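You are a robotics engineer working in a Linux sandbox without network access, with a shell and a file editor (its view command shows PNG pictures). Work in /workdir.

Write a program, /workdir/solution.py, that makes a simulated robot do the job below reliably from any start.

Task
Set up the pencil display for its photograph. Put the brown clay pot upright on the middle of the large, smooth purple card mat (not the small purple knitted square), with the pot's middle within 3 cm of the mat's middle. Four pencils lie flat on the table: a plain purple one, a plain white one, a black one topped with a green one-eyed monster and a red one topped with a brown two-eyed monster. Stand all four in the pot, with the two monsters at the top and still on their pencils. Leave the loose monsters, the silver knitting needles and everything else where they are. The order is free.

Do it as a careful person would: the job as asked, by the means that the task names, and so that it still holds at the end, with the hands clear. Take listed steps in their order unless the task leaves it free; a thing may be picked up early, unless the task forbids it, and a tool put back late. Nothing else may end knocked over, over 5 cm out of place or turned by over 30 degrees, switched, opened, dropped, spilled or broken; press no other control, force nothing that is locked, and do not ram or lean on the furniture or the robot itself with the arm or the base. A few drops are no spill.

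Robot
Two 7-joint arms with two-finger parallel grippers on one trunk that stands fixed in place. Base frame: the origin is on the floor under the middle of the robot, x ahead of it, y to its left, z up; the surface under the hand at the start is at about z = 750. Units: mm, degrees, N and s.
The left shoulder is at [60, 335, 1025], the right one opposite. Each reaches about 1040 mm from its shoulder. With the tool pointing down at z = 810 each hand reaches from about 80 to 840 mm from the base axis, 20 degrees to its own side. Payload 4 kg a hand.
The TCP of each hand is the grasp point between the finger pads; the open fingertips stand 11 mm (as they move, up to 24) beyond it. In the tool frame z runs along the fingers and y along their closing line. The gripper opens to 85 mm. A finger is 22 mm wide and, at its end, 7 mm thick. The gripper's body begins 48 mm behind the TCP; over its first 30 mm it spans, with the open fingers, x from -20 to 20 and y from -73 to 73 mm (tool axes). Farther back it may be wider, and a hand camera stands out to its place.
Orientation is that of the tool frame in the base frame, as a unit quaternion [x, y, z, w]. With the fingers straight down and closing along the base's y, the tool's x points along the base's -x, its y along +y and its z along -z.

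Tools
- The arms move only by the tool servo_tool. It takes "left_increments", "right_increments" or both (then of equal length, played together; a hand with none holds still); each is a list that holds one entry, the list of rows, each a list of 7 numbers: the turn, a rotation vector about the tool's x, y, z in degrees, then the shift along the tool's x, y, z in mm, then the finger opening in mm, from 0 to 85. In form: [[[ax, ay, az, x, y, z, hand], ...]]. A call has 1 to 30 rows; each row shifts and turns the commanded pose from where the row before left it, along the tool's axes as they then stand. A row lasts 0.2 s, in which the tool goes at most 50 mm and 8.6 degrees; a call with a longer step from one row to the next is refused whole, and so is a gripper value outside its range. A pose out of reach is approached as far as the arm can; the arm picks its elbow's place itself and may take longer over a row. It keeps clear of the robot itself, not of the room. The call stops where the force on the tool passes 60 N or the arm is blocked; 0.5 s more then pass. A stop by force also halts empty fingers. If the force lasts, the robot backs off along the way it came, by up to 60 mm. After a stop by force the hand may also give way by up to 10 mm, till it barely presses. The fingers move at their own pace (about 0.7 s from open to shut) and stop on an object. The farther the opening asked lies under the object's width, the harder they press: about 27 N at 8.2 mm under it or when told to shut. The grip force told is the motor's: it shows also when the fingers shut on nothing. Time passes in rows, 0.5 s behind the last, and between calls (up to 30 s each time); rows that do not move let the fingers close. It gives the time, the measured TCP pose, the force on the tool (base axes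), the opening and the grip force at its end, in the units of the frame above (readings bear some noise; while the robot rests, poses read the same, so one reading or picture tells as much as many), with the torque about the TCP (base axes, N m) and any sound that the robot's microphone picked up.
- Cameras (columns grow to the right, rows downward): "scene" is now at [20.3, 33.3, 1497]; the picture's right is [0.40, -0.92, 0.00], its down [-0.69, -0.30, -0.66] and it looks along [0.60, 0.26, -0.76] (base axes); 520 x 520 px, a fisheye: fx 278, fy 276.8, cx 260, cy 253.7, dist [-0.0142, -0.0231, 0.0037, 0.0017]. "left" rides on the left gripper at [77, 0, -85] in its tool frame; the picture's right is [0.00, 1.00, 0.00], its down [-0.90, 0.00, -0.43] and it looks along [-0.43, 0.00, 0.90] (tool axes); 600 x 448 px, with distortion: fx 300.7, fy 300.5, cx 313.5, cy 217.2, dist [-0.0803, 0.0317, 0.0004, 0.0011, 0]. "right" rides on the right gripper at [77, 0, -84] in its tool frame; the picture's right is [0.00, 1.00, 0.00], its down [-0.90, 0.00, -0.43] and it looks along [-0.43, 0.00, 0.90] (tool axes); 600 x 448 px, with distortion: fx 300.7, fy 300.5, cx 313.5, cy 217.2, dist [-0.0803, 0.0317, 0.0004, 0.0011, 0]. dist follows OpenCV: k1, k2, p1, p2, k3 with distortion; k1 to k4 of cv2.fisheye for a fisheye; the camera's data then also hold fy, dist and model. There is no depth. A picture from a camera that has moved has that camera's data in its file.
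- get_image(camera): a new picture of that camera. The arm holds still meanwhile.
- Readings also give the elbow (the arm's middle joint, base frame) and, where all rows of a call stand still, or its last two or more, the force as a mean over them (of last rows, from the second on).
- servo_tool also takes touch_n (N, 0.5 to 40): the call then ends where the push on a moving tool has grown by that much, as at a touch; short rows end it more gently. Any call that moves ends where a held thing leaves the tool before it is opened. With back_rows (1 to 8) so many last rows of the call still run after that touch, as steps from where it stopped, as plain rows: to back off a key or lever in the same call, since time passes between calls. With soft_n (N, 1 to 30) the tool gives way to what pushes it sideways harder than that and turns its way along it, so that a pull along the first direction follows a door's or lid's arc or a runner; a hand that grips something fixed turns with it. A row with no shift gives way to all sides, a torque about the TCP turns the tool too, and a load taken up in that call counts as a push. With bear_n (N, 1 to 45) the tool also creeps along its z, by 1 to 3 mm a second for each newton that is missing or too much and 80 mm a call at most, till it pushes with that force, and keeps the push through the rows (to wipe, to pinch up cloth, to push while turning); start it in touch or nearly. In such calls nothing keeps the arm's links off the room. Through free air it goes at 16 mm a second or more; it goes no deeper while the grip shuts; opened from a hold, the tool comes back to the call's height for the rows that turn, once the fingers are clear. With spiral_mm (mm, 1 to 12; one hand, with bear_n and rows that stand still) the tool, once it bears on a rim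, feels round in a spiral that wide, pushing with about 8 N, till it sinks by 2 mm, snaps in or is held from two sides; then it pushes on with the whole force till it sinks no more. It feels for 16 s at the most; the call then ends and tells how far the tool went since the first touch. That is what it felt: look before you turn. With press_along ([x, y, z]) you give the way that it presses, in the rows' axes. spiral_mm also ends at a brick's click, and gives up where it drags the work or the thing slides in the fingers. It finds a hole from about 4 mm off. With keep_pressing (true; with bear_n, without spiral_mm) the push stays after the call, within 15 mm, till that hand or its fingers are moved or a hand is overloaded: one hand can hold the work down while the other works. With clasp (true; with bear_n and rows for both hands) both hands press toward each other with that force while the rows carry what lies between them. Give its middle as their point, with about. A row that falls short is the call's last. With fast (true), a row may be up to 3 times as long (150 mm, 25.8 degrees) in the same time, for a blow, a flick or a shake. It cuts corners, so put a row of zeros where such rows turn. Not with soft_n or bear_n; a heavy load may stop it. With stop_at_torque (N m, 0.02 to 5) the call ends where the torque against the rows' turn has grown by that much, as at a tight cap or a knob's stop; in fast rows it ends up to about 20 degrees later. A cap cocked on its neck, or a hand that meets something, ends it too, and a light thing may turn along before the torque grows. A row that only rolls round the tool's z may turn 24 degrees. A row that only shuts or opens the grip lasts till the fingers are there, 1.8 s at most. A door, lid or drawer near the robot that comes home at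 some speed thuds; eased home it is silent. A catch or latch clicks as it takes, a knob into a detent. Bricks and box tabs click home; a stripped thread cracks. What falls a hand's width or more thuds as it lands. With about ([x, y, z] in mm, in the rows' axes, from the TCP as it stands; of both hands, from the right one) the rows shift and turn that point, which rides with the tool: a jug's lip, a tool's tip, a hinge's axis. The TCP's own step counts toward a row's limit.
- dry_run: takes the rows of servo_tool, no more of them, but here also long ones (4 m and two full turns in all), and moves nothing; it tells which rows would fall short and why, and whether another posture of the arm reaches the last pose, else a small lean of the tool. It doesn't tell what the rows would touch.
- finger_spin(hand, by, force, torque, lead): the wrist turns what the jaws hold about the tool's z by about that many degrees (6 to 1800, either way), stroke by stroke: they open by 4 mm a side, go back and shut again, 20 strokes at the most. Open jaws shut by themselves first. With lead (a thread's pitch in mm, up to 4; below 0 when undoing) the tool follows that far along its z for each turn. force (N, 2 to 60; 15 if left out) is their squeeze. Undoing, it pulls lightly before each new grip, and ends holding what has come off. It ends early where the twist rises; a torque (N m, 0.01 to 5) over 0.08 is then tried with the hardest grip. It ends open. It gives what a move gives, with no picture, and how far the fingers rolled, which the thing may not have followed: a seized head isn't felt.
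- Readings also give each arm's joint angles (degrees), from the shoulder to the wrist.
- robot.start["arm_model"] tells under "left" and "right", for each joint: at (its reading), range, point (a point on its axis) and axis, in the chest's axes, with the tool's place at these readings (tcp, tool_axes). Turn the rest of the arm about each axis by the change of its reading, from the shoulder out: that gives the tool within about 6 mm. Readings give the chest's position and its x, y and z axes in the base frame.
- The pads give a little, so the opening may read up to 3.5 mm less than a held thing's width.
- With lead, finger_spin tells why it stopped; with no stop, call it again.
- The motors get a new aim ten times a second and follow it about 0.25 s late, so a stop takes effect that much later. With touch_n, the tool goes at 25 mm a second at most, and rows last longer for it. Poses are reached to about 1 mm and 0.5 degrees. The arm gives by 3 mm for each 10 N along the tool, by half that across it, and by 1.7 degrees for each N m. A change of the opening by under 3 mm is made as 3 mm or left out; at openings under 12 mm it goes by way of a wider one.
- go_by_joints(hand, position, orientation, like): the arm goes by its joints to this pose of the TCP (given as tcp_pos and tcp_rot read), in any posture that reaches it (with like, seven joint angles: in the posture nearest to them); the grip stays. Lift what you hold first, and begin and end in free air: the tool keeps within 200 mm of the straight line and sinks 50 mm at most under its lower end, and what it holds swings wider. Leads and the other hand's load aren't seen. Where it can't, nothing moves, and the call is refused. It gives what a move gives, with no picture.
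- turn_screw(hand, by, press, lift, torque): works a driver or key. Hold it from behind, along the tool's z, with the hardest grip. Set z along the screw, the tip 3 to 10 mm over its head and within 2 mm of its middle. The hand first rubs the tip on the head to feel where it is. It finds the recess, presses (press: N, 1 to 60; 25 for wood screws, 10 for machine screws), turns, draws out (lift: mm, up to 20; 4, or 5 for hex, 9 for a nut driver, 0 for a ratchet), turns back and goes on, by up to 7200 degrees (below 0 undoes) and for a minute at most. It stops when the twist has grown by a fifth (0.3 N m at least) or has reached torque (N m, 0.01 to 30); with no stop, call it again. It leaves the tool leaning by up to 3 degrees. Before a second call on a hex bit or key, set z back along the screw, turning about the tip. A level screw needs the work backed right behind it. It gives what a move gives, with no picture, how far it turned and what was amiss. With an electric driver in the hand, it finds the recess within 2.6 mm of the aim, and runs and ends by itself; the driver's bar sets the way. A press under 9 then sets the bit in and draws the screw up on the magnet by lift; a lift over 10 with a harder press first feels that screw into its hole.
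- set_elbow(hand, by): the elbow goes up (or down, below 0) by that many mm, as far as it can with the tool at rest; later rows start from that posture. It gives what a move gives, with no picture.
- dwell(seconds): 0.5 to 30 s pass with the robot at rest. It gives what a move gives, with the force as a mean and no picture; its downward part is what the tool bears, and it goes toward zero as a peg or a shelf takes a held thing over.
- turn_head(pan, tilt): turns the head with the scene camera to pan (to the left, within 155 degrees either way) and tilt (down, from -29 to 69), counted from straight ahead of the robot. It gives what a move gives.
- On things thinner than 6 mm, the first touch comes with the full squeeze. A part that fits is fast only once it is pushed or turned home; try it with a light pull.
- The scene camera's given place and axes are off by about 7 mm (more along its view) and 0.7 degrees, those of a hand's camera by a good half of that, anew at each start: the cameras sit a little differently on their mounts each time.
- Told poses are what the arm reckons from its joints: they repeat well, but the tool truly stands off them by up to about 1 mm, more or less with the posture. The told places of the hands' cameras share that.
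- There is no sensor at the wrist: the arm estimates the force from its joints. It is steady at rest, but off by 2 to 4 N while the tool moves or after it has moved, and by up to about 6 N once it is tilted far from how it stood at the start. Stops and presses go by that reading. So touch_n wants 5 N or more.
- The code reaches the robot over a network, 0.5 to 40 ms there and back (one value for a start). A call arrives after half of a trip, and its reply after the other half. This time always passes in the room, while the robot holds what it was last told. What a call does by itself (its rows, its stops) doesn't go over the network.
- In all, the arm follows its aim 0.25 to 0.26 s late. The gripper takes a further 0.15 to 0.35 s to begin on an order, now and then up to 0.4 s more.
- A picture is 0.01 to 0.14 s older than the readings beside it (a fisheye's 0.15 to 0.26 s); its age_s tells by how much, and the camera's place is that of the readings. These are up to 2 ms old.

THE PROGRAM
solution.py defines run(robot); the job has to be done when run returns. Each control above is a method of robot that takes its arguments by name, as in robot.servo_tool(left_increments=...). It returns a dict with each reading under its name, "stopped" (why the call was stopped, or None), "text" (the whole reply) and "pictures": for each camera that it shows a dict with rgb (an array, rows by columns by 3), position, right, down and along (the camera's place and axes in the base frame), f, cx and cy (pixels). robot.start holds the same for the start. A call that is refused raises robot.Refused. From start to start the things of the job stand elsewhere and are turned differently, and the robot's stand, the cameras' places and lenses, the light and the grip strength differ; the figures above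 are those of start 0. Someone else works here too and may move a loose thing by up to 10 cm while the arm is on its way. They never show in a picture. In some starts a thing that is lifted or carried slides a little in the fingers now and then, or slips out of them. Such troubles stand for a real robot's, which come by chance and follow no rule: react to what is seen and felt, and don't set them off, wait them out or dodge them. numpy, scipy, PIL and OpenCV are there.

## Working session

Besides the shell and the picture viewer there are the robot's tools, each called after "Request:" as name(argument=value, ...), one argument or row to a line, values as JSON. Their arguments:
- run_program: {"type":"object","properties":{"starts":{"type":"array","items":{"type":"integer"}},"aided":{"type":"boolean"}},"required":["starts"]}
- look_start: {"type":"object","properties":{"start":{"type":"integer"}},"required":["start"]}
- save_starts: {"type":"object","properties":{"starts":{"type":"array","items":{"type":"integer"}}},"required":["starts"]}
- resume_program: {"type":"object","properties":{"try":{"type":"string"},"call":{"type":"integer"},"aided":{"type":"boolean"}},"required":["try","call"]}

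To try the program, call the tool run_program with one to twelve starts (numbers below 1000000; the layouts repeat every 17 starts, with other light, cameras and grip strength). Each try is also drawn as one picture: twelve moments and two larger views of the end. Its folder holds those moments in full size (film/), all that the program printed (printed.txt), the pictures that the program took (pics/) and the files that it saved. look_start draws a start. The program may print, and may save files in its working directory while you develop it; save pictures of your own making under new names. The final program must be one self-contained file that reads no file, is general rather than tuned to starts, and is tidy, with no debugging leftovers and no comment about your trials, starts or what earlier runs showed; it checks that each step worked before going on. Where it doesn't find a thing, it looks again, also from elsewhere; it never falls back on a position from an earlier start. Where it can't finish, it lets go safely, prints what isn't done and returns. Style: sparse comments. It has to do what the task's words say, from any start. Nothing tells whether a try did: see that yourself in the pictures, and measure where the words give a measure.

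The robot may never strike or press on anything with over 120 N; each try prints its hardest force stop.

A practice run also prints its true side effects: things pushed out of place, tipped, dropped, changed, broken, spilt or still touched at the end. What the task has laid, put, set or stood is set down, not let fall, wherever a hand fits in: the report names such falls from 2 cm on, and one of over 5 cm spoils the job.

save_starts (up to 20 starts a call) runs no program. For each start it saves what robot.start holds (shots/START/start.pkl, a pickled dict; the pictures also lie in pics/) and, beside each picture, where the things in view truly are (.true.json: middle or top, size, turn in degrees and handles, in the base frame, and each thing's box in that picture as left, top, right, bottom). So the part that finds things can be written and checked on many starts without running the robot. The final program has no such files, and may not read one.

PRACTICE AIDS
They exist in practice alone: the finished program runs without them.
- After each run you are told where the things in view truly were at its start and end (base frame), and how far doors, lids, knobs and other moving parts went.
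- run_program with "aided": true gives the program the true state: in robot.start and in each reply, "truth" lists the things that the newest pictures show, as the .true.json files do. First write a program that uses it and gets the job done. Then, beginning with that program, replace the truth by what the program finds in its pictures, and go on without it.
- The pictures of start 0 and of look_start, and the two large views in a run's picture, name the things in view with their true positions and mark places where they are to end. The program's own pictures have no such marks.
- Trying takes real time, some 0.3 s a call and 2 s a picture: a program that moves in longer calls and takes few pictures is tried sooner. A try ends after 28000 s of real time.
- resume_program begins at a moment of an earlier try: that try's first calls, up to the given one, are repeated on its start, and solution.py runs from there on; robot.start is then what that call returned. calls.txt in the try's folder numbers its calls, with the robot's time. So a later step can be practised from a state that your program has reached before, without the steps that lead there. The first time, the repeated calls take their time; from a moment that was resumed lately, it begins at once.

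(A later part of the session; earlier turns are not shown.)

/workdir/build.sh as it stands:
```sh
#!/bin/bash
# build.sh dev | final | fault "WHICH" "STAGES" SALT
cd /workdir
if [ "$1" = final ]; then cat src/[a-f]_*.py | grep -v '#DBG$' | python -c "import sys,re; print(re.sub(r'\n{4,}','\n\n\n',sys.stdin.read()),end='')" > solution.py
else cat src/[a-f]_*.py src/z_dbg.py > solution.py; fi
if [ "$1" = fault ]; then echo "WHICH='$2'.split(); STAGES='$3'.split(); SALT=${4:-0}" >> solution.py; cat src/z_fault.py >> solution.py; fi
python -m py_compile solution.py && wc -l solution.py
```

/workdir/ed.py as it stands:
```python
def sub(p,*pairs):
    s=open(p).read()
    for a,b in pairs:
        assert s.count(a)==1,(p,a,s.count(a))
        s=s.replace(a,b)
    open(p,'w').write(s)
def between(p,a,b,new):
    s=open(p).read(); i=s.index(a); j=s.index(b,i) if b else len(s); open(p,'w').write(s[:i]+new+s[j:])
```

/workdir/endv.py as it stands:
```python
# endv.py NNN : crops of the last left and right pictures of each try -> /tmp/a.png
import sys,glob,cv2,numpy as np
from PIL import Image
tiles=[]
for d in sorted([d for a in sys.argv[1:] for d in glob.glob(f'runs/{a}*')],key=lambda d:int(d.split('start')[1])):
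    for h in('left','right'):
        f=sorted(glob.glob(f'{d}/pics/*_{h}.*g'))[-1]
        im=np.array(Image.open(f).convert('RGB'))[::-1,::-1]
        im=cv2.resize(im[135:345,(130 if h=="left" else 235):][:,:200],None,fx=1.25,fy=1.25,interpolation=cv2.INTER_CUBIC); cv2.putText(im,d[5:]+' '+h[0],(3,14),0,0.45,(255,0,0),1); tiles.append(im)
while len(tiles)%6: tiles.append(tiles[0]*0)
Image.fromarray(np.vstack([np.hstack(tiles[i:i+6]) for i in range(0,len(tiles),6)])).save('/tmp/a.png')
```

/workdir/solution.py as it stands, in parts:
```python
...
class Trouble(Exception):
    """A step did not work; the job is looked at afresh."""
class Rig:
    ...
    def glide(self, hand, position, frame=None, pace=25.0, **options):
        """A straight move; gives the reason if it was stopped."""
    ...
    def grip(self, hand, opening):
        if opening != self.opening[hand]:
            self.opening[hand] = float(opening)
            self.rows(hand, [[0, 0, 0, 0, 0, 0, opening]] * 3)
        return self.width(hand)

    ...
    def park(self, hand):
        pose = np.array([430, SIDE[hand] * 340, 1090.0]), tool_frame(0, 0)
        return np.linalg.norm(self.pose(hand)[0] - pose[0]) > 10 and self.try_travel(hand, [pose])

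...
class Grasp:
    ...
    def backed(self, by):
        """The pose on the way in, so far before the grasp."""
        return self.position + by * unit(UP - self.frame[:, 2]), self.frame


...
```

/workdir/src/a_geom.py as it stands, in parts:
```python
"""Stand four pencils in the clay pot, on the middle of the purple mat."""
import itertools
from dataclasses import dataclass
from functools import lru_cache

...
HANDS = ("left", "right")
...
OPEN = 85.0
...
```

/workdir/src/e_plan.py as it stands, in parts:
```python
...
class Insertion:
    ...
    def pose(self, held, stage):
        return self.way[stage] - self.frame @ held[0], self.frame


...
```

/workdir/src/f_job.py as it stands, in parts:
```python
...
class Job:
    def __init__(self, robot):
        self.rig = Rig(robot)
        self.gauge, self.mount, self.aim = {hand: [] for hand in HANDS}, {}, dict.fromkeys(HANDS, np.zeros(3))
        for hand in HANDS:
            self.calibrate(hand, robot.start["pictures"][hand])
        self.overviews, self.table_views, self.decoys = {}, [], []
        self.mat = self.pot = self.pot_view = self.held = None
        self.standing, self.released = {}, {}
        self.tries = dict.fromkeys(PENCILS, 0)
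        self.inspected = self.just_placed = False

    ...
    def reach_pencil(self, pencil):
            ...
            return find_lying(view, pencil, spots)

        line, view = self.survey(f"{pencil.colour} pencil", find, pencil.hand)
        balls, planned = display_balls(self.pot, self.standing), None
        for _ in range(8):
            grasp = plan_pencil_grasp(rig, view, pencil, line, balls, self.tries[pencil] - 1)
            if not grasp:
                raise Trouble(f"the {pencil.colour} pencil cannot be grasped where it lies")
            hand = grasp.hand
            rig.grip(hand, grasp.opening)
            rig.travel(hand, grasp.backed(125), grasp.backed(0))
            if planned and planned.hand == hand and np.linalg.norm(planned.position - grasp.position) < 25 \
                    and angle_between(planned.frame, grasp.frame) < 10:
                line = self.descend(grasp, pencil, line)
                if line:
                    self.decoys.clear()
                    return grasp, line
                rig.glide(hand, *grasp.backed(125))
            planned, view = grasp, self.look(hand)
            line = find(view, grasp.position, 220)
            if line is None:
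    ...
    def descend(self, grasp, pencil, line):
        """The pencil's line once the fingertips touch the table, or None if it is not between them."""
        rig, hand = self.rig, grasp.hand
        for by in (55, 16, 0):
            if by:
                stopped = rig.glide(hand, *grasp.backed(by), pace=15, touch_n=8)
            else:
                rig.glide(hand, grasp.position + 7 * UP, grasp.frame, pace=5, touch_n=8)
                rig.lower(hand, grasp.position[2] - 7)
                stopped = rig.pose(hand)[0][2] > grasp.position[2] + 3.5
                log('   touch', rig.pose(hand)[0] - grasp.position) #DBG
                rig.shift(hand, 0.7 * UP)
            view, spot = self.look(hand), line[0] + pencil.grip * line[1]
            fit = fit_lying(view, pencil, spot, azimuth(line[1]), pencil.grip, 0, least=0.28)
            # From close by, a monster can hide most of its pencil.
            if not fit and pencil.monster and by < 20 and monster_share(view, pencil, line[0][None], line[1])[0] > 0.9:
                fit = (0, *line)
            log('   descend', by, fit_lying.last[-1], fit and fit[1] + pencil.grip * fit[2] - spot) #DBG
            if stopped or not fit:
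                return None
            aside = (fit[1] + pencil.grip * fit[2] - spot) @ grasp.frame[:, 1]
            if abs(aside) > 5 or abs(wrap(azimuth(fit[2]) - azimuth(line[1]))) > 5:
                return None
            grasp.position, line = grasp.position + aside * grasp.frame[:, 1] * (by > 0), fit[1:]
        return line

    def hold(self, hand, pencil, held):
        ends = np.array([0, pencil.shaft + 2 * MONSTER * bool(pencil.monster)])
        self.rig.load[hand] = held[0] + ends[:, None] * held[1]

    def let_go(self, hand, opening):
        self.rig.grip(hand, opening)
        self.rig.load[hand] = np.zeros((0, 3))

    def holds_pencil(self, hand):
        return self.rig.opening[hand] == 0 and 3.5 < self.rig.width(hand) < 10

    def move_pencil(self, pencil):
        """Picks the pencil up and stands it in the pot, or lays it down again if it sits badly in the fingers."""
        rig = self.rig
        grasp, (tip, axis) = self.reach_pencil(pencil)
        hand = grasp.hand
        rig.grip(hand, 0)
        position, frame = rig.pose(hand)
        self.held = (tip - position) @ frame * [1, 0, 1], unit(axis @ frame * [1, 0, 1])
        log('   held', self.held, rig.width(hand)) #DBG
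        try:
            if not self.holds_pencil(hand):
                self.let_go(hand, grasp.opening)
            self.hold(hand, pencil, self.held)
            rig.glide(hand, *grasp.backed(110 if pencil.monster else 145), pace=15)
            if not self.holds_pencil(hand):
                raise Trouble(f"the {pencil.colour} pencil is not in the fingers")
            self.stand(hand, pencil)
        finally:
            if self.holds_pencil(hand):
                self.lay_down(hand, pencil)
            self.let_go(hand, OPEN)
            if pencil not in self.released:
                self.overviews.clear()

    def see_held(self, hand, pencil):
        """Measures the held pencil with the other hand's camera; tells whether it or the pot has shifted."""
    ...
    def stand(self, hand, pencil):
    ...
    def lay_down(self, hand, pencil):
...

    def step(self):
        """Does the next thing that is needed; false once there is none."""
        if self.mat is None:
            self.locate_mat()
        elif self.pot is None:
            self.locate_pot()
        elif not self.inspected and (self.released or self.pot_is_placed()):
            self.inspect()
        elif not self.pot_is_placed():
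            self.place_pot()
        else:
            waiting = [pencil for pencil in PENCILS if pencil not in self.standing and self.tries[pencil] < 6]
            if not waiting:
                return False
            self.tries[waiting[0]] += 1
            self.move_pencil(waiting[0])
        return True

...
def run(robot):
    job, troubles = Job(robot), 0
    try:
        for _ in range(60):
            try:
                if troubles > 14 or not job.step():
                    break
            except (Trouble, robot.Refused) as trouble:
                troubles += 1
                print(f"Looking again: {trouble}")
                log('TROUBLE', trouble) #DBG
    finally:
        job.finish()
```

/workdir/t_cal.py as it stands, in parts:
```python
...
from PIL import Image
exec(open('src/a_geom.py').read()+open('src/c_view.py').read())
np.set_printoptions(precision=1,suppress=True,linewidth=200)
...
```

Request:
run_program(
  starts=[3,1,4,9,13],
  aided=true,
)

```text
start 3: the program ran to its end; ended at 419 s after 246 calls; force stops 0; side effects: none; picture: runs/026_start3/film.png
truly, at the start (base frame, mm): clay pot middle [692.0, -107.0, 783.0], turned 175.0 degrees; display mat middle [886.0, -50.0, 751.0], turned -90.0 degrees; blunt pencil middle [570.0, 65.0, 754.0], turned -90.0 degrees; clay pot top [692.0, -107.0, 755.0], turned 175.0 degrees; blunt pencil middle [490.0, -190.0, 754.0], turned -90.0 degrees; pencil middle [463.0, -14.0, 761.0], turned -14.0 degrees; pencil middle [359.0, -75.0, 759.0], turned -92.0 degrees; row counter button middle [610.0, 185.0, 774.0], slid to -0.0 (shut 0.0, open 4.0); three-eyed monster topper middle [588.0, -261.0, 771.0], turned -76.0 degrees; row counter middle [620.0,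 185.0, 761.0], turned -90.0 degrees; yarn oddment middle [570.0, 250.0, 766.0], turned -90.0 degrees; one-eyed monster topper middle [453.0, -76.0, 765.0], turned -14.0 degrees; eyeless monster topper middle [585.0, -359.0, 766.0], turned -98.0 degrees; yarn strand middle [684.0, 95.0, 751.0]; yarn oddment middle [630.0, 262.0, 766.0], turned -40.0 degrees; knitting mill crank middle [640.0, 381.0, 918.0], turned to 0.0 degrees (shut 0.0, open 360.0)
truly, at the end (base frame, mm): clay pot middle [886.0, -49.0, 784.0], turned 175.0 degrees; display mat middle [886.0, -50.0, 751.0], turned -90.0 degrees; blunt pencil middle [896.0, -27.0, 822.0], turned 141.0 degrees; clay pot top [886.0, -49.0, 756.0], turned 175.0 degrees; blunt pencil middle [904.0, -30.0, 825.0], turned -132.0 degrees; pencil middle [896.0, -64.0, 813.0], turned -16.0 degrees; pencil middle [880.0, -24.0, 823.0], turned -23.0 degrees; knitting mill crank middle [640.0, 381.0, 918.0], turned to 0.0 degrees (shut 0.0, open 360.0); needle ring middle [640.0, 495.0, 901.0], turned to 0.0 degrees (shut 0.0, open 360.0); eyeless monster topper middle [585.0, -359.0, 766.0], turned -98.0 degrees; yarn oddment middle [570.0, 250.0, 766.0], turned -90.0 degrees; three-eyed monster topper middle [588.0, -261.0, 771.0], turned -76.0 degrees; yarn oddment middle [630.0, 262.0, 766.0], turned -40.0 degrees; knitted square middle [576.0, -484.0, 753.0], its own corners [[537.0, -431.0, 754.0], [544.0, -532.0, 753.0], [613.0, -537.0, 753.0], [606.0, -437.0, 753.0]], 100% lying open; eyeless monster topper middle [679.0, -356.0, 766.0], turned -80.0 degrees; row counter middle [620.0, 185.0, 761.0], turned -90.0 degrees
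truly, parts that move: row counter button slides from 0 (shut) to 4 (open) mm: -0 at the start, -0 to -0 on the way, -0 at the end; knitting mill crank turns from 0 (shut) to 360 (open) degrees: 0 at the start, 0 to 0 on the way, 0 at the end; needle ring turns from 0 (shut) to 360 (open) degrees: 0 at the start, 0 to 0 on the way, 0 at the end
Looking again: injected drop
Looking again: injected drop
The display is set up.

start 1: the program ran to its end; ended at 771 s after 519 calls; force stops 0; side effects: none; picture: runs/026_start1/film.png
truly, at the start (base frame, mm): clay pot middle [627.0, 57.0, 783.0], turned -46.0 degrees; display mat middle [836.0, 50.0, 751.0], turned -90.0 degrees; blunt pencil middle [520.0, 165.0, 754.0], turned -90.0 degrees; clay pot top [627.0, 57.0, 755.0], turned -46.0 degrees; blunt pencil middle [440.0, -90.0, 754.0], turned -90.0 degrees; pencil middle [413.0, 86.0, 761.0], turned -14.0 degrees; pencil middle [309.0, 25.0, 759.0], turned -92.0 degrees; three-eyed monster topper middle [538.0, -161.0, 771.0], turned -76.0 degrees; one-eyed monster topper middle [403.0, 24.0, 765.0], turned -14.0 degrees; row counter button middle [560.0, 285.0, 774.0], slid to -0.0 (shut 0.0, open 4.0); knitting mill crank middle [590.0, 481.0, 918.0], turned to 0.0 degrees (shut 0.0, open 360.0); row counter middle [570.0, 285.0, 761.0], turned -90.0 degrees; yarn oddment middle [520.0, 350.0, 766.0], turned -90.0 degrees; eyeless monster topper middle [535.0, -259.0, 766.0], turned -98.0 degrees; shaggy monster topper middle [638.0, -185.0, 773.0], turned -110.0 degrees; yarn oddment middle [580.0, 362.0, 766.0], turned -40.0 degrees
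truly, at the end (base frame, mm): clay pot middle [839.0, 51.0, 784.0], turned -46.0 degrees; display mat middle [836.0, 50.0, 751.0], turned -90.0 degrees; blunt pencil middle [859.0, 63.0, 820.0], turned 146.0 degrees; clay pot top [839.0, 51.0, 756.0], turned -46.0 degrees; blunt pencil middle [865.0, 55.0, 827.0], turned -101.0 degrees; pencil middle [794.0, 101.0, 763.0], turned 144.0 degrees; pencil middle [840.0, 75.0, 822.0], turned 129.0 degrees; knitting mill crank middle [590.0, 481.0, 918.0], turned to 0.0 degrees (shut 0.0, open 360.0); yarn oddment middle [520.0, 350.0, 766.0], turned -90.0 degrees; eyeless monster topper middle [535.0, -259.0, 766.0], turned -98.0 degrees; knitted square middle [526.0, -384.0, 753.0], its own corners [[487.0, -331.0, 754.0], [494.0, -432.0, 753.0], [563.0, -437.0, 753.0], [556.0, -337.0, 753.0]], 100% lying open; needle ring middle [590.0, 595.0, 901.0], turned to 0.0 degrees (shut 0.0, open 360.0); yarn oddment middle [580.0, 362.0, 766.0], turned -40.0 degrees; row counter middle [570.0, 285.0, 761.0], turned -90.0 degrees; knitted eye middle [510.0, -485.0, 764.0], turned -90.0 degrees; knitted eye middle [550.0, -485.0, 764.0], turned 60.0 degrees
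truly, parts that move: row counter button slides from 0 (shut) to 4 (open) mm: -0 at the start, -0 to -0 on the way, -0 at the end; knitting mill crank turns from 0 (shut) to 360 (open) degrees: 0 at the start, 0 to 0 on the way, 0 at the end; needle ring turns from 0 (shut) to 360 (open) degrees: 0 at the start, 0 to 0 on the way, 0 at the end
Looking again: injected drop
Looking again: the black pencil is no longer where it was
Looking again: the black pencil is no longer where it was
Looking again: the black pencil is no longer where it was
Looking again: the black pencil is no longer where it was
Looking again: the black pencil is no longer where it was
Looking again: injected drop
Not done: the black pencil is not in the pot

start 4: the program ran to its end; ended at 864 s after 603 calls; force stops 0; side effects: pencil red was dropped, not set down; picture: runs/026_start4/film.png
truly, at the start (base frame, mm): clay pot middle [702.0, -98.0, 783.0], turned -158.0 degrees; display mat middle [886.0, 0.0, 751.0], turned -90.0 degrees; blunt pencil middle [570.0, 115.0, 754.0], turned -90.0 degrees; clay pot top [702.0, -98.0, 755.0], turned -158.0 degrees; blunt pencil middle [490.0, -140.0, 754.0], turned -90.0 degrees; pencil middle [463.0, 36.0, 761.0], turned -14.0 degrees; pencil middle [359.0, -25.0, 759.0], turned -92.0 degrees; row counter button middle [610.0, 235.0, 774.0], slid to -0.0 (shut 0.0, open 4.0); yarn oddment middle [570.0, 300.0, 766.0], turned -90.0 degrees; row counter middle [620.0, 235.0, 761.0], turned -90.0 degrees; knitting mill crank middle [640.0, 431.0, 918.0], turned to 0.0 degrees (shut 0.0, open 360.0); yarn oddment middle [630.0, 312.0, 766.0], turned -40.0 degrees; three-eyed monster topper middle [588.0, -211.0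, 771.0], turned -76.0 degrees; eyeless monster topper middle [585.0, -309.0, 766.0], turned -98.0 degrees; yarn oddment middle [690.0, 300.0, 766.0], turned 10.0 degrees; yarn strand middle [684.0, 145.0, 751.0]
truly, at the end (base frame, mm): clay pot middle [889.0, 1.0, 784.0], turned -158.0 degrees; display mat middle [886.0, 0.0, 751.0], turned -90.0 degrees; blunt pencil middle [894.0, 24.0, 824.0], turned 146.0 degrees; clay pot top [889.0, 1.0, 756.0], turned -158.0 degrees; blunt pencil middle [902.0, 23.0, 823.0], turned -71.0 degrees; pencil middle [902.0, -11.0, 812.0], turned 137.0 degrees; pencil middle [795.0, -16.0, 760.0], turned 1.0 degrees; needle ring middle [640.0, 545.0, 901.0], turned to 0.0 degrees (shut 0.0, open 360.0); yarn oddment middle [570.0, 300.0, 766.0], turned -90.0 degrees; eyeless monster topper middle [585.0, -309.0, 766.0], turned -98.0 degrees; knitted square middle [576.0, -434.0, 753.0], its own corners [[537.0, -381.0, 754.0], [544.0, -482.0, 753.0], [613.0, -487.0, 753.0], [606.0, -387.0, 753.0]], 100% lying open; three-eyed monster topper middle [588.0, -211.0, 771.0], turned -76.0 degrees; yarn oddment middle [630.0, 312.0, 766.0], turned -40.0 degrees; row counter middle [620.0, 235.0, 761.0], turned -90.0 degrees; knitted eye middle [560.0, -535.0, 764.0], turned -90.0 degrees; eyeless monster topper middle [679.0, -306.0, 766.0], turned -80.0 degrees
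truly, parts that move: row counter button slides from 0 (shut) to 4 (open) mm: -0 at the start, -0 to -0 on the way, -0 at the end; knitting mill crank turns from 0 (shut) to 360 (open) degrees: 0 at the start, 0 to 0 on the way, 0 at the end; needle ring turns from 0 (shut) to 360 (open) degrees: 0 at the start, 0 to 0 on the way, 0 at the end
Looking again: injected drop
Looking again: injected drop
Looking again: the red pencil is no longer where it was
Looking again: the red pencil is no longer where it was
Looking again: the red pencil is no longer where it was
Looking again: the red pencil is no longer where it was
Looking again: the red pencil is no longer where it was
Not done: the red pencil is not in the pot

start 9: the program ran to its end; ended at 422 s after 233 calls; force stops 0; side effects: topper brown was pushed out of place; topper brown came off; picture: runs/026_start9/film.png
truly, at the start (base frame, mm): clay pot middle [546.0, -133.0, 783.0], turned 163.0 degrees; display mat middle [836.0, -50.0, 751.0], turned -90.0 degrees; blunt pencil middle [520.0, 65.0, 754.0], turned -90.0 degrees; clay pot top [546.0, -133.0, 755.0], turned 163.0 degrees; blunt pencil middle [440.0, -190.0, 754.0], turned -90.0 degrees; pencil middle [413.0, -14.0, 761.0], turned -14.0 degrees; pencil middle [309.0, -75.0, 759.0], turned -92.0 degrees; eyeless monster topper middle [535.0, -359.0, 766.0], turned -98.0 degrees; three-eyed monster topper middle [538.0, -261.0, 771.0], turned -76.0 degrees; row counter button middle [560.0, 185.0, 774.0], slid to -0.0 (shut 0.0, open 4.0); one-eyed monster topper middle [403.0, -76.0, 765.0], turned -14.0 degrees; row counter middle [570.0, 185.0, 761.0], turned -90.0 degrees; yarn oddment middle [520.0,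 250.0, 766.0], turned -90.0 degrees; eyeless monster topper middle [629.0, -356.0, 766.0], turned -80.0 degrees; shaggy monster topper middle [638.0, -285.0, 773.0], turned -110.0 degrees; yarn strand middle [634.0, 95.0, 751.0]
truly, at the end (base frame, mm): clay pot middle [833.0, -51.0, 784.0], turned 172.0 degrees; display mat middle [836.0, -50.0, 751.0], turned -90.0 degrees; blunt pencil middle [841.0, -28.0, 823.0], turned 128.0 degrees; clay pot top [833.0, -51.0, 756.0], turned 172.0 degrees; blunt pencil middle [849.0, -32.0, 823.0], turned -53.0 degrees; pencil middle [843.0, -67.0, 814.0], turned -178.0 degrees; pencil middle [821.0, -28.0, 823.0], turned 161.0 degrees; knitting mill crank middle [590.0, 381.0, 918.0], turned to 0.0 degrees (shut 0.0, open 360.0); needle ring middle [590.0, 495.0, 901.0], turned to 0.0 degrees (shut 0.0, open 360.0); eyeless monster topper middle [535.0, -359.0, 766.0], turned -98.0 degrees; yarn oddment middle [520.0, 250.0, 766.0], turned -90.0 degrees; three-eyed monster topper middle [538.0, -261.0, 771.0], turned -76.0 degrees; yarn oddment middle [580.0, 262.0, 766.0], turned -40.0 degrees; knitted square middle [526.0, -484.0, 753.0], its own corners [[487.0, -431.0, 754.0], [494.0, -532.0, 753.0], [563.0, -537.0, 753.0], [556.0, -437.0, 753.0]], 100% lying open; eyeless monster topper middle [629.0, -356.0, 766.0], turned -80.0 degrees; shaggy monster topper middle [638.0, -285.0, 773.0], turned -110.0 degrees
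truly, parts that move: row counter button slides from 0 (shut) to 4 (open) mm: -0 at the start, -0 to -0 on the way, -0 at the end; knitting mill crank turns from 0 (shut) to 360 (open) degrees: 0 at the start, 0 to 0 on the way, 0 at the end; needle ring turns from 0 (shut) to 360 (open) degrees: 0 at the start, 0 to 0 on the way, 0 at the end; counter reset button slides from 0 (shut) to 4 (open) mm: -0 at the start, -0 to -0 on the way, -0 at the end
Looking again: injected drop
Looking again: injected drop
The display is set up.

start 13: the program ran to its end; ended at 597 s after 349 calls; force stops 0; side effects: none; picture: runs/026_start13/film.png
truly, at the start (base frame, mm): clay pot middle [542.0, -69.0, 783.0], turned 137.0 degrees; display mat middle [836.0, 0.0, 751.0], turned -90.0 degrees; blunt pencil middle [520.0, 115.0, 754.0], turned -90.0 degrees; clay pot top [542.0, -69.0, 755.0], turned 137.0 degrees; blunt pencil middle [440.0, -140.0, 754.0], turned -90.0 degrees; pencil middle [413.0, 36.0, 761.0], turned -14.0 degrees; pencil middle [309.0, -25.0, 759.0], turned -92.0 degrees; row counter button middle [560.0, 235.0, 774.0], slid to -0.0 (shut 0.0, open 4.0); row counter middle [570.0, 235.0, 761.0], turned -90.0 degrees; three-eyed monster topper middle [538.0, -211.0, 771.0], turned -76.0 degrees; yarn oddment middle [520.0, 300.0, 766.0], turned -90.0 degrees; yarn strand middle [634.0, 145.0, 751.0]; eyeless monster topper middle [535.0, -309.0, 766.0], turned -98.0 degrees; yarn oddment middle [580.0, 312.0, 766.0], turned -40.0 degrees; knitting mill crank middle [590.0, 431.0, 918.0], turned to 0.0 degrees (shut 0.0, open 360.0); shaggy monster topper middle [638.0, -235.0, 773.0], turned -110.0 degrees
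truly, at the end (base frame, mm): clay pot middle [838.0, 9.0, 784.0], turned 127.0 degrees; display mat middle [836.0, 0.0, 751.0], turned -90.0 degrees; blunt pencil middle [850.0, 30.0, 822.0], turned 170.0 degrees; clay pot top [838.0, 9.0, 756.0], turned 127.0 degrees; blunt pencil middle [857.0, 25.0, 822.0], turned -137.0 degrees; pencil middle [851.0, -7.0, 815.0], turned 5.0 degrees; pencil middle [836.0, 34.0, 824.0], turned -40.0 degrees; knitting mill crank middle [590.0, 431.0, 918.0], turned to 0.0 degrees (shut 0.0, open 360.0); needle ring middle [590.0, 545.0, 901.0], turned to 0.0 degrees (shut 0.0, open 360.0); yarn oddment middle [520.0, 300.0, 766.0], turned -90.0 degrees; eyeless monster topper middle [535.0, -309.0, 766.0], turned -98.0 degrees; yarn oddment middle [580.0, 312.0, 766.0], turned -40.0 degrees; knitted square middle [526.0, -434.0, 753.0], its own corners [[487.0, -381.0, 754.0], [494.0, -482.0, 753.0], [563.0, -487.0, 753.0], [556.0, -387.0, 753.0]], 100% lying open; three-eyed monster topper middle [538.0, -211.0, 771.0], turned -76.0 degrees; row counter middle [570.0, 235.0, 761.0], turned -90.0 degrees; eyeless monster topper middle [629.0, -306.0, 766.0], turned -80.0 degrees
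truly, parts that move: row counter button slides from 0 (shut) to 4 (open) mm: -0 at the start, -0 to -0 on the way, -0 at the end; knitting mill crank turns from 0 (shut) to 360 (open) degrees: 0 at the start, 0 to 0 on the way, 0 at the end; needle ring turns from 0 (shut) to 360 (open) degrees: 0 at the start, 0 to 0 on the way, 0 at the end; counter reset button slides from 0 (shut) to 4 (open) mm: -0 at the start, -0 to -0 on the way, -0 at the end
Looking again: injected drop
Looking again: injected drop
Looking again: the red pencil sits badly in the fingers
The display is set up.
```

```bash
cd /workdir; C='s/pot([^ ]* //; s/white([^ ]* //; s/purple([^ ]* //'; n=$(grep -n INJECT runs/026_start9/log.txt | tail -1 | cut -d: -f1); sed -n "$n,\$p" runs/026_start9/log.txt | sed "$C; s/black([^ ]* //" | grep -v "travel\|insertion\|drift\|plan cost" | cut -c1-130 | tail -32; for s in 1 4; do echo == $s; n=$(grep -n INJECT runs/026_start$s/log.txt | sed -n "$((s==1?1:2))p" | cut -d: -f1); sed -n "$n,$((n+24))p" runs/026_start$s/log.txt | sed "$C" | cut -c1-130; done; python endv.py 026
```

```text
  look 55 overview right t348  red(581,-65,762)/82
  look 56 reach_pencil right t360  red(581,-65,762)/82
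  look 57 descend right t364  red(581,-65,762)/82
   descend 55 (1.05, 1.0, 1.0) [0. 0. 0.]
  look 58 descend right t366  red(581,-65,762)/82
   descend 16 (1.0, 0.97, 1.0) [0. 0. 0.]
   stopped: stopped in row 5 (right hand): the force on the tool changed by as much as was asked; the 
   touch [ 0.1  0.3 -0.5]
  look 59 descend right t369  red(581,-65,762)/82
   descend 0 (0.98, 0.95, 1.0) [0. 0. 0.]
   held (array([-91.,  -0.,  23.]), array([ 1. ,  0. , -0.1])) 8.1
> stand right red t373 cpu13 rss290
  look 60 see_held left t382  red(722,-70,931)/22
   see_held (array([ 2. , -1.5,  0. ]), 0.79, 0.99, 0.68)
   helderr red [-0.8 -0.2 -0.3] tilt-0 held [-90.8   0.   24.7] [ 1.   0.  -0.1] False
  look 61 see_held left t388  red(820,-14,927)/22
   see_held (array([-0.5,  0.5,  0. ]), 0.83, 0.96, 0.75)
   helderr red [-1.8  0.3 -0.7] tilt-0 held [-90.9   0.   24.4] [ 1.   0.  -0.1] False
  look 62 see_held left t391  red(820,-16,877)/22
   see_held (array([-0.5, -1. ,  0. ]), 0.73, 0.96, 0.6)
   helderr red [-1.9  0.3  0.1] tilt-0 held [-91.1   0.   22.6] [ 1.   0.  -0.1] False
> withdraw right red t396 cpu14 rss290
> inspect t401 cpu14 rss290
  look 63 sight_pot left t410  red(821,-28,823)/35
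  look 64 sight_pot right t410  red(821,-28,823)/35
   pot [-0.3 -0.1  0. ] [array([0., 0., 0.]), array([-2., -2.,  0.])]
   standing? purple (array([-21.5,  -3. ,   8. ,  20. ,   4. ]), 0.38, array([30., 99.], dtype=float32), array([0, 0]))
   standing? red (array([ -1.5, -21.5, -10. ,  19. ,   0. ]), 0.97, array([86., 98.], dtype=float32), array([100., 100.], dtype=fl
   standing? black (array([ -7.,  18.,  10., -20.,   4.]), 0.86, array([99., 69.], dtype=float32), array([ 92., 100.], dtype=float
   standing? white (array([-20. ,  -8.5,  13. ,  15. ,   0. ]), 0.24, array([ -2., 100.], dtype=float32), array([0, 0]))
   = mat [834.3 -50.9 750. ] pot [830.8 -51.  750. ] [('purple', 38, 32), ('red', 102, 35), ('black', -66, 35), ('white', 35, 34)]
> finish t410 cpu15 rss290
== 1
   INJECT mid [712.7  84.3 958.6]
TROUBLE injected drop
> move_pencil black t223 cpu8 rss260
   t230 left travel [ 342.   40. 1041.] 2 [ 26.  11. -32.  98.  17.  67. -63.] dq2 far199
  look 37 overview left t230  black(793,101,763)/81 red(309,25,759)/84
   t233 left travel [ 562.   40. 1041.] 1 [ 17.  34. -31.  66.  26.  76. -47.] dq1 far59
  look 38 overview left t233  black(793,101,763)/81 red(309,25,759)/84
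   t236 left travel [ 620.   40. 1026.] 1 [ 15.  30. -37.  92.  68.  50. -85.] dq1 far38
  look 39 overview left t236  black(793,101,763)/81 red(309,25,759)/84
   plan cost 15.1 best 6.3
   t247 left travel [781. 119. 898.] 2 [  2.  62. -34.  40.  21.  67.  69.] dq1 far140
  look 40 reach_pencil left t247  black(793,101,763)/81 red(309,25,759)/84
   plan cost 17.6 best 8.1
   t251 left travel [779. 138. 895.] 3 [-10.  65. -42.  45.  10.  62.  81.] dq0 far181
  look 41 reach_pencil left t251  black(793,101,763)/81 red(309,25,759)/84
   plan cost 17.6 best 8.1
  look 42 descend left t255  black(793,101,763)/81 red(309,25,759)/84
   descend 55 (1.05, 1.0, 1.0) [-2.   0.1  0. ]
  look 43 descend left t257  black(793,101,763)/81 red(309,25,759)/84
   descend 16 (0.96, 0.92, 1.0) [ 0.5 -0.1  0. ]
   stopped: stopped in row 4 (left hand): the force on the tool changed by as much as was asked; the c
   touch [0.2 0.2 5.5]
  look 44 descend left t260  black(794,101,763)/81 red(309,25,759)/84
   descend 0 (1.01, 1.0, 1.0) [0. 0. 0.]
  look 45 reach_pencil left t262  black(794,101,763)/81 red(309,25,759)/84
== 4
   INJECT mid [756.6 -25.7 952.8]
TROUBLE injected drop
> move_pencil red t357 cpu14 rss271
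   t365 right travel [ 342.  -40. 1041.] 2 [ 27.  11. -30.  98.  17.  67. -63.] dq4 far263
  look 59 overview right t365  black(902,-11,812)/35 red(797,-17,760)/83
   t367 right travel [ 562.  -40. 1041.] 1 [ 17.  34. -31.  67.  26.  75. -47.] dq1 far113
  look 60 overview right t367  black(902,-11,812)/35 red(797,-17,760)/83
   t370 right travel [ 620.  -40. 1026.] 1 [ 15.  30. -38.  93.  69.  49. -85.] dq1 far88
  look 61 overview right t370  black(902,-11,812)/35 red(797,-17,760)/83
   plan cost 18.5 best 8.6
   t381 right travel [781. -18. 898.] 1 [ 14.  69. -35.  24.  25.  74.  63.] dq1 far74
  look 62 reach_pencil right t381  black(902,-11,812)/35 red(797,-17,760)/83
   plan cost 14.7 best 11.0
  look 63 descend right t384  black(902,-11,812)/35 red(797,-17,760)/83
   descend 55 (1.04, 0.99, 1.0) [-1.5  0.   0. ]
  look 64 descend right t387  black(902,-11,812)/35 red(797,-17,760)/83
   descend 16 (1.04, 0.99, 1.0) [-0.5 -0.   0. ]
   stopped: stopped in row 4 (right hand): the force on the tool changed by as much as was asked; the 
   touch [ 0.1 -0.2  4.1]
  look 65 descend right t390  black(902,-11,812)/35 red(796,-17,760)/84
   descend 0 (0.92, 0.97, 0.86) [0. 0. 0.]
  look 66 reach_pencil right t391  black(902,-11,812)/35 red(796,-17,760)/84
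   plan cost 19.8 best 11.0
  look 67 descend right t395  black(902,-11,812)/35 red(796,-17,760)/84
   descend 55 (1.01, 0.99, 1.0) [0. 0. 0.]
```

View /tmp/a.png

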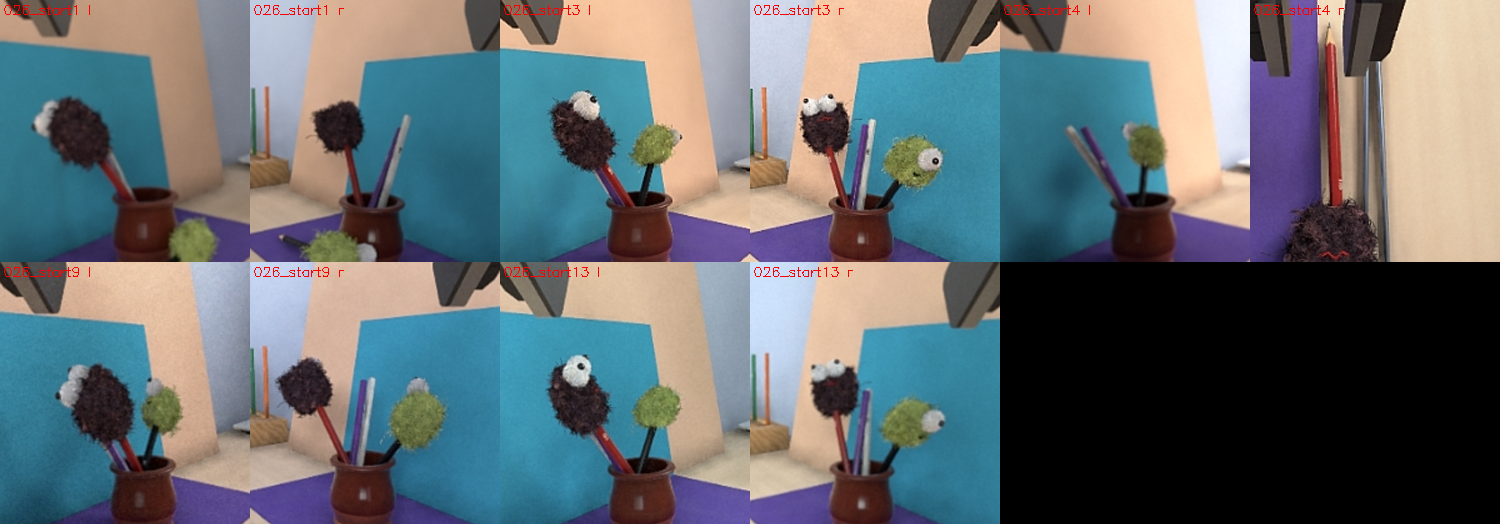

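```bash
cd /workdir && python - <<'E'
from ed import *
sub('src/f_job.py',('''stopped = rig.pose(hand)[0][2] > grasp.position[2] + 3.5
''','''stopped = rig.pose(hand)[0][2] > grasp.position[2] + (7 if pencil.monster else 3.5)
'''))
E
./build.sh fault "black red" "lift mid" 5
```

```text
1383 solution.py
```

Request:
run_program(
  starts=[1,4],
  aided=true,
)

```text
start 1: the program ran to its end; ended at 400 s after 221 calls; force stops 0; side effects: none; picture: runs/027_start1/film.png
truly, at the start (base frame, mm): clay pot middle [627.0, 57.0, 783.0], turned -46.0 degrees; display mat middle [836.0, 50.0, 751.0], turned -90.0 degrees; blunt pencil middle [520.0, 165.0, 754.0], turned -90.0 degrees; clay pot top [627.0, 57.0, 755.0], turned -46.0 degrees; blunt pencil middle [440.0, -90.0, 754.0], turned -90.0 degrees; pencil middle [413.0, 86.0, 761.0], turned -14.0 degrees; pencil middle [309.0, 25.0, 759.0], turned -92.0 degrees; three-eyed monster topper middle [538.0, -161.0, 771.0], turned -76.0 degrees; one-eyed monster topper middle [403.0, 24.0, 765.0], turned -14.0 degrees; row counter button middle [560.0, 285.0, 774.0], slid to -0.0 (shut 0.0, open 4.0); knitting mill crank middle [590.0, 481.0, 918.0], turned to 0.0 degrees (shut 0.0, open 360.0); row counter middle [570.0, 285.0, 761.0], turned -90.0 degrees; yarn oddment middle [520.0, 350.0, 766.0], turned -90.0 degrees; eyeless monster topper middle [535.0, -259.0, 766.0], turned -98.0 degrees; shaggy monster topper middle [638.0, -185.0, 773.0], turned -110.0 degrees; yarn oddment middle [580.0, 362.0, 766.0], turned -40.0 degrees
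truly, at the end (base frame, mm): clay pot middle [838.0, 49.0, 784.0], turned -46.0 degrees; display mat middle [836.0, 50.0, 751.0], turned -90.0 degrees; blunt pencil middle [847.0, 72.0, 824.0], turned 126.0 degrees; clay pot top [838.0, 49.0, 756.0], turned -46.0 degrees; blunt pencil middle [855.0, 68.0, 824.0], turned 169.0 degrees; pencil middle [845.0, 33.0, 812.0], turned -108.0 degrees; pencil middle [833.0, 75.0, 823.0], turned 130.0 degrees; knitting mill crank middle [590.0, 481.0, 918.0], turned to 0.0 degrees (shut 0.0, open 360.0); yarn oddment middle [520.0, 350.0, 766.0], turned -90.0 degrees; eyeless monster topper middle [535.0, -259.0, 766.0], turned -98.0 degrees; knitted square middle [526.0, -384.0, 753.0], its own corners [[487.0, -331.0, 754.0], [494.0, -432.0, 753.0], [563.0, -437.0, 753.0], [556.0, -337.0, 753.0]], 100% lying open; needle ring middle [590.0, 595.0, 901.0], turned to 0.0 degrees (shut 0.0, open 360.0); yarn oddment middle [580.0, 362.0, 766.0], turned -40.0 degrees; row counter middle [570.0, 285.0, 761.0], turned -90.0 degrees; knitted eye middle [510.0, -485.0, 764.0], turned -90.0 degrees; knitted eye middle [550.0, -485.0, 764.0], turned 60.0 degrees
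truly, parts that move: row counter button slides from 0 (shut) to 4 (open) mm: -0 at the start, -0 to -0 on the way, -0 at the end; knitting mill crank turns from 0 (shut) to 360 (open) degrees: 0 at the start, 0 to 0 on the way, 0 at the end; needle ring turns from 0 (shut) to 360 (open) degrees: 0 at the start, 0 to 0 on the way, 0 at the end; counter reset button slides from 0 (shut) to 4 (open) mm: -0 at the start, -0 to -0 on the way, -0 at the end
Looking again: injected drop
Looking again: injected drop
The display is set up.

start 4: the program ran to its end; ended at 480 s after 255 calls; force stops 0; side effects: none; picture: runs/027_start4/film.png
truly, at the start (base frame, mm): clay pot middle [702.0, -98.0, 783.0], turned -158.0 degrees; display mat middle [886.0, 0.0, 751.0], turned -90.0 degrees; blunt pencil middle [570.0, 115.0, 754.0], turned -90.0 degrees; clay pot top [702.0, -98.0, 755.0], turned -158.0 degrees; blunt pencil middle [490.0, -140.0, 754.0], turned -90.0 degrees; pencil middle [463.0, 36.0, 761.0], turned -14.0 degrees; pencil middle [359.0, -25.0, 759.0], turned -92.0 degrees; row counter button middle [610.0, 235.0, 774.0], slid to -0.0 (shut 0.0, open 4.0); yarn oddment middle [570.0, 300.0, 766.0], turned -90.0 degrees; row counter middle [620.0, 235.0, 761.0], turned -90.0 degrees; knitting mill crank middle [640.0, 431.0, 918.0], turned to 0.0 degrees (shut 0.0, open 360.0); yarn oddment middle [630.0, 312.0, 766.0], turned -40.0 degrees; three-eyed monster topper middle [588.0, -211.0, 771.0], turned -76.0 degrees; eyeless monster topper middle [585.0, -309.0, 766.0], turned -98.0 degrees; yarn oddment middle [690.0, 300.0, 766.0], turned 10.0 degrees; yarn strand middle [684.0, 145.0, 751.0]
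truly, at the end (base frame, mm): clay pot middle [906.0, 8.0, 784.0], turned -162.0 degrees; display mat middle [886.0, 0.0, 751.0], turned -90.0 degrees; blunt pencil middle [922.0, 25.0, 821.0], turned 170.0 degrees; clay pot top [906.0, 8.0, 756.0], turned -162.0 degrees; blunt pencil middle [932.0, 6.0, 827.0], turned 150.0 degrees; pencil middle [908.0, -10.0, 812.0], turned -138.0 degrees; pencil middle [902.0, 32.0, 823.0], turned -119.0 degrees; needle ring middle [640.0, 545.0, 901.0], turned to 0.0 degrees (shut 0.0, open 360.0); yarn oddment middle [570.0, 300.0, 766.0], turned -90.0 degrees; eyeless monster topper middle [585.0, -309.0, 766.0], turned -98.0 degrees; knitted square middle [576.0, -434.0, 753.0], its own corners [[537.0, -381.0, 754.0], [544.0, -482.0, 753.0], [613.0, -487.0, 753.0], [606.0, -387.0, 753.0]], 100% lying open; three-eyed monster topper middle [588.0, -211.0, 771.0], turned -76.0 degrees; yarn oddment middle [630.0, 312.0, 766.0], turned -40.0 degrees; row counter middle [620.0, 235.0, 761.0], turned -90.0 degrees; knitted eye middle [560.0, -535.0, 764.0], turned -90.0 degrees; eyeless monster topper middle [679.0, -306.0, 766.0], turned -80.0 degrees
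truly, parts that move: row counter button slides from 0 (shut) to 4 (open) mm: -0 at the start, -0 to -0 on the way, -0 at the end; knitting mill crank turns from 0 (shut) to 360 (open) degrees: 0 at the start, 0 to 0 on the way, 0 at the end; needle ring turns from 0 (shut) to 360 (open) degrees: 0 at the start, 0 to 0 on the way, 0 at the end
Looking again: injected drop
Looking again: the black pencil sits badly in the fingers
Looking again: injected drop
The display is set up.
```

```bash
cd /workdir && cp -r src bak/v8; n=$(grep -n INJECT runs/027_start4/log.txt | head -1 | cut -d: -f1); sed -n "$n,$((n+42))p" runs/027_start4/log.txt | sed 's/white([^ ]* //; s/purple([^ ]* //; s/red([^ ]*//' | grep -v "descend [0-9]\|plan cost" | cut -c1-140
```

```text
   INJECT mid [764.   52.2 962.4]
TROUBLE injected drop
> move_pencil black t225 cpu9 rss260
   t234 left travel [ 342.   40. 1041.] 2 [ 26.  11. -32.  98.  17.  66. -63.] dq2 far262
  look 38 overview left t234  pot(887,1,784)/0 black(838,45,762)/82 
   t236 left travel [ 562.   40. 1041.] 1 [ 18.  34. -30.  66.  25.  75. -47.] dq2 far112
  look 39 overview left t236  pot(887,1,784)/0 black(838,45,762)/82 
   t239 left travel [ 620.   40. 1026.] 1 [ 15.  30. -37.  92.  69.  50. -86.] dq1 far86
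  look 40 overview left t239  pot(887,1,784)/0 black(838,45,762)/82 
   t251 left travel [822.  81. 895.] 2 [  3.  71. -29.  24.  -0.  70.  79.] dq2 far170
  look 41 reach_pencil left t251  pot(887,1,784)/0 black(838,45,762)/82 
  look 42 descend left t255  pot(887,1,784)/0 black(838,45,762)/82 
  look 43 descend left t257  pot(887,1,784)/0 black(838,45,762)/82 
   stopped: stopped in row 4 (left hand): the force on the tool changed by as much as was asked; the c
   touch [0.6 0.4 4.7]
  look 44 descend left t260  pot(887,1,784)/0 black(838,45,762)/82 
   held (array([-75.5,  -0. ,  -9.5]), array([0.9, 0. , 0.4])) 8.0
> stand left black t264 cpu9 rss260
> lay_down left black t264 cpu10 rss262
   t270 left travel [520. 100. 908.] 2 [-15.  39. -38.  96.  -8.  44.  80.] dq1 far165
   stopped: stopped in row 19 (left hand): the force on the tool changed by as much as was asked; the 
TROUBLE the black pencil sits badly in the fingers
> move_pencil black t284 cpu10 rss283
   t292 left travel [ 342.   40. 1041.] 1 [ 26.  11. -32.  98.  17.  67. -63.] dq2 far262
  look 45 overview left t292  pot(906,8,784)/0 black(522,102,761)/82 
   t300 left travel [523.  78. 899.] 1 [  7.  43. -39.  81.  28.  66.  41.] dq0 far114
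  look 46 reach_pencil left t300  pot(906,8,784)/0 black(522,102,761)/82 
  look 47 descend left t305  pot(906,8,784)/0 black(522,102,761)/82 
  look 48 descend left t307  pot(906,8,784)/0 black(522,102,761)/82 
   stopped: stopped in row 5 (left hand): the force on the tool changed by as much as was asked; the c
   touch [ 0.1  0.  -0.6]
  look 49 descend left t310  pot(906,8,784)/0 black(522,102,761)/82 
```

```bash
cd /workdir && python - <<'E'
from ed import *
sub('src/a_geom.py',('import itertools\n','import itertools\nfrom contextlib import suppress\n'))
sub('src/f_job.py',
('self.mat = self.pot = self.pot_view = self.held = None','self.mat = self.pot = self.pot_view = self.carried = self.held = None'),
('''        """Picks the pencil up and stands it in the pot, or lays it down again if it sits badly in the fingers."""
''','''        """Picks the pencil up and stands it in the pot."""
'''),
('''        hand = grasp.hand
        rig.grip(hand, 0)
        position, frame = rig.pose(hand)
''','''        hand = grasp.hand
        rig.grip(hand, 0)
        position, frame = rig.pose(hand)
        self.carried = hand, pencil
'''),
('''        try:
            if not self.holds_pencil(hand):
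                self.let_go(hand, grasp.opening)
            self.hold(hand, pencil, self.held)
            rig.glide(hand, *grasp.backed(110 if pencil.monster else 145), pace=15)
            if not self.holds_pencil(hand):
                raise Trouble(f"the {pencil.colour} pencil is not in the fingers")
            self.stand(hand, pencil)
        finally:
            if self.holds_pencil(hand):
                self.lay_down(hand, pencil)
            self.let_go(hand, OPEN)
            if pencil not in self.released:
                self.overviews.clear()
''','''        if not self.holds_pencil(hand):
            self.let_go(hand, grasp.opening)
        self.hold(hand, pencil, self.held)
        rig.glide(hand, *grasp.backed(110 if pencil.monster else 145), pace=15)
        if not self.holds_pencil(hand):
            raise Trouble(f"the {pencil.colour} pencil is not in the fingers")
        self.stand(hand, pencil)
'''),
('''    def step(self):
        """Does the next thing that is needed; false once there is none."""
        if self.mat is None:
''','''    def empty_hand(self, hand, pencil):
        if self.holds_pencil(hand):
            self.lay_down(hand, pencil)
        self.let_go(hand, OPEN)
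        self.carried = None
        if pencil not in self.released:
            self.overviews.clear()

    def step(self):
        """Does the next thing that is needed; false once there is none."""
        if self.carried:
            self.empty_hand(*self.carried)
        elif self.mat is None:
'''),
('''        for hand in HANDS:
            self.rig.park(hand)
        undone''','''        with suppress(Trouble, self.rig.robot.Refused):
            if self.carried:
                self.empty_hand(*self.carried)
            for hand in HANDS:
                self.rig.park(hand)
        undone'''),
('for _ in range(60):\n            try:','for _ in range(90):\n            try:'))
E
./build.sh final && python lint.py && md5sum solution.py && cp -r src bak/v9 && cp solution.py bak/final_v9.py; sed -n '/def move_pencil/,/def see_held/p;/def lay_down/,$p' solution.py; ./build.sh fault "white purple" "lift mid" 9
```

```text
1301 solution.py
unused def run
log 0 DBG 0 long 0
c7f825c27562c3cc619251f6ae9768cf  solution.py
    def move_pencil(self, pencil):
        """Picks the pencil up and stands it in the pot."""
        rig = self.rig
        grasp, (tip, axis) = self.reach_pencil(pencil)
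        hand = grasp.hand
        rig.grip(hand, 0)
        position, frame = rig.pose(hand)
        self.carried = hand, pencil
        self.held = (tip - position) @ frame * [1, 0, 1], unit(axis @ frame * [1, 0, 1])
        if not self.holds_pencil(hand):
            self.let_go(hand, grasp.opening)
        self.hold(hand, pencil, self.held)
        rig.glide(hand, *grasp.backed(110 if pencil.monster else 145), pace=15)
        if not self.holds_pencil(hand):
            raise Trouble(f"the {pencil.colour} pencil is not in the fingers")
        self.stand(hand, pencil)

    def see_held(self, hand, pencil):
    def lay_down(self, hand, pencil):
        rig = self.rig
        place = plan_lay_down(rig, self.table_views, hand, pencil, self.held)
        if not place:
            raise Trouble("there is no place to lay the pencil")
        rig.travel(hand, (place.position + 130 * UP, place.frame), place.backed(0))
        rig.glide(hand, place.position + 50 * UP, pace=10, touch_n=6)
        rig.lower(hand, TABLE + 10)
        rig.shift(hand, 1.5 * UP)
        self.let_go(hand, place.opening)
        rig.glide(hand, *place.backed(125), pace=15)

    def empty_hand(self, hand, pencil):
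        if self.holds_pencil(hand):
            self.lay_down(hand, pencil)
        self.let_go(hand, OPEN)
        self.carried = None
        if pencil not in self.released:
            self.overviews.clear()

    def step(self):
        """Does the next thing that is needed; false once there is none."""
        if self.carried:
            self.empty_hand(*self.carried)
        elif self.mat is None:
            self.locate_mat()
        elif self.pot is None:
            self.locate_pot()
        elif not self.inspected and (self.released or self.pot_is_placed()):
            self.inspect()
        elif not self.pot_is_placed():
            self.place_pot()
        else:
            waiting = [pencil for pencil in PENCILS if pencil not in self.standing and self.tries[pencil] < 6]
            if not waiting:
                return False
            self.tries[waiting[0]] += 1
            self.move_pencil(waiting[0])
        return True

    def finish(self):
        with suppress(Trouble, self.rig.robot.Refused):
            if self.carried:
                self.empty_hand(*self.carried)
            for hand in HANDS:
                self.rig.park(hand)
        undone = [f"the {pencil.colour} pencil is not in the pot" for pencil in PENCILS if pencil not in self.standing]
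        if self.mat is None or not self.pot_is_placed():
            undone.insert(0, "the pot is not on the middle of the mat")
        print("Not done: " + "; ".join(undone) if undone else "The display is set up.")


def run(robot):
    job, troubles = Job(robot), 0
    try:
        for _ in range(90):
            try:
                if troubles > 14 or not job.step():
                    break
            except (Trouble, robot.Refused) as trouble:
                troubles += 1
                print(f"Looking again: {trouble}")
    finally:
        job.finish()
1391 solution.py
```

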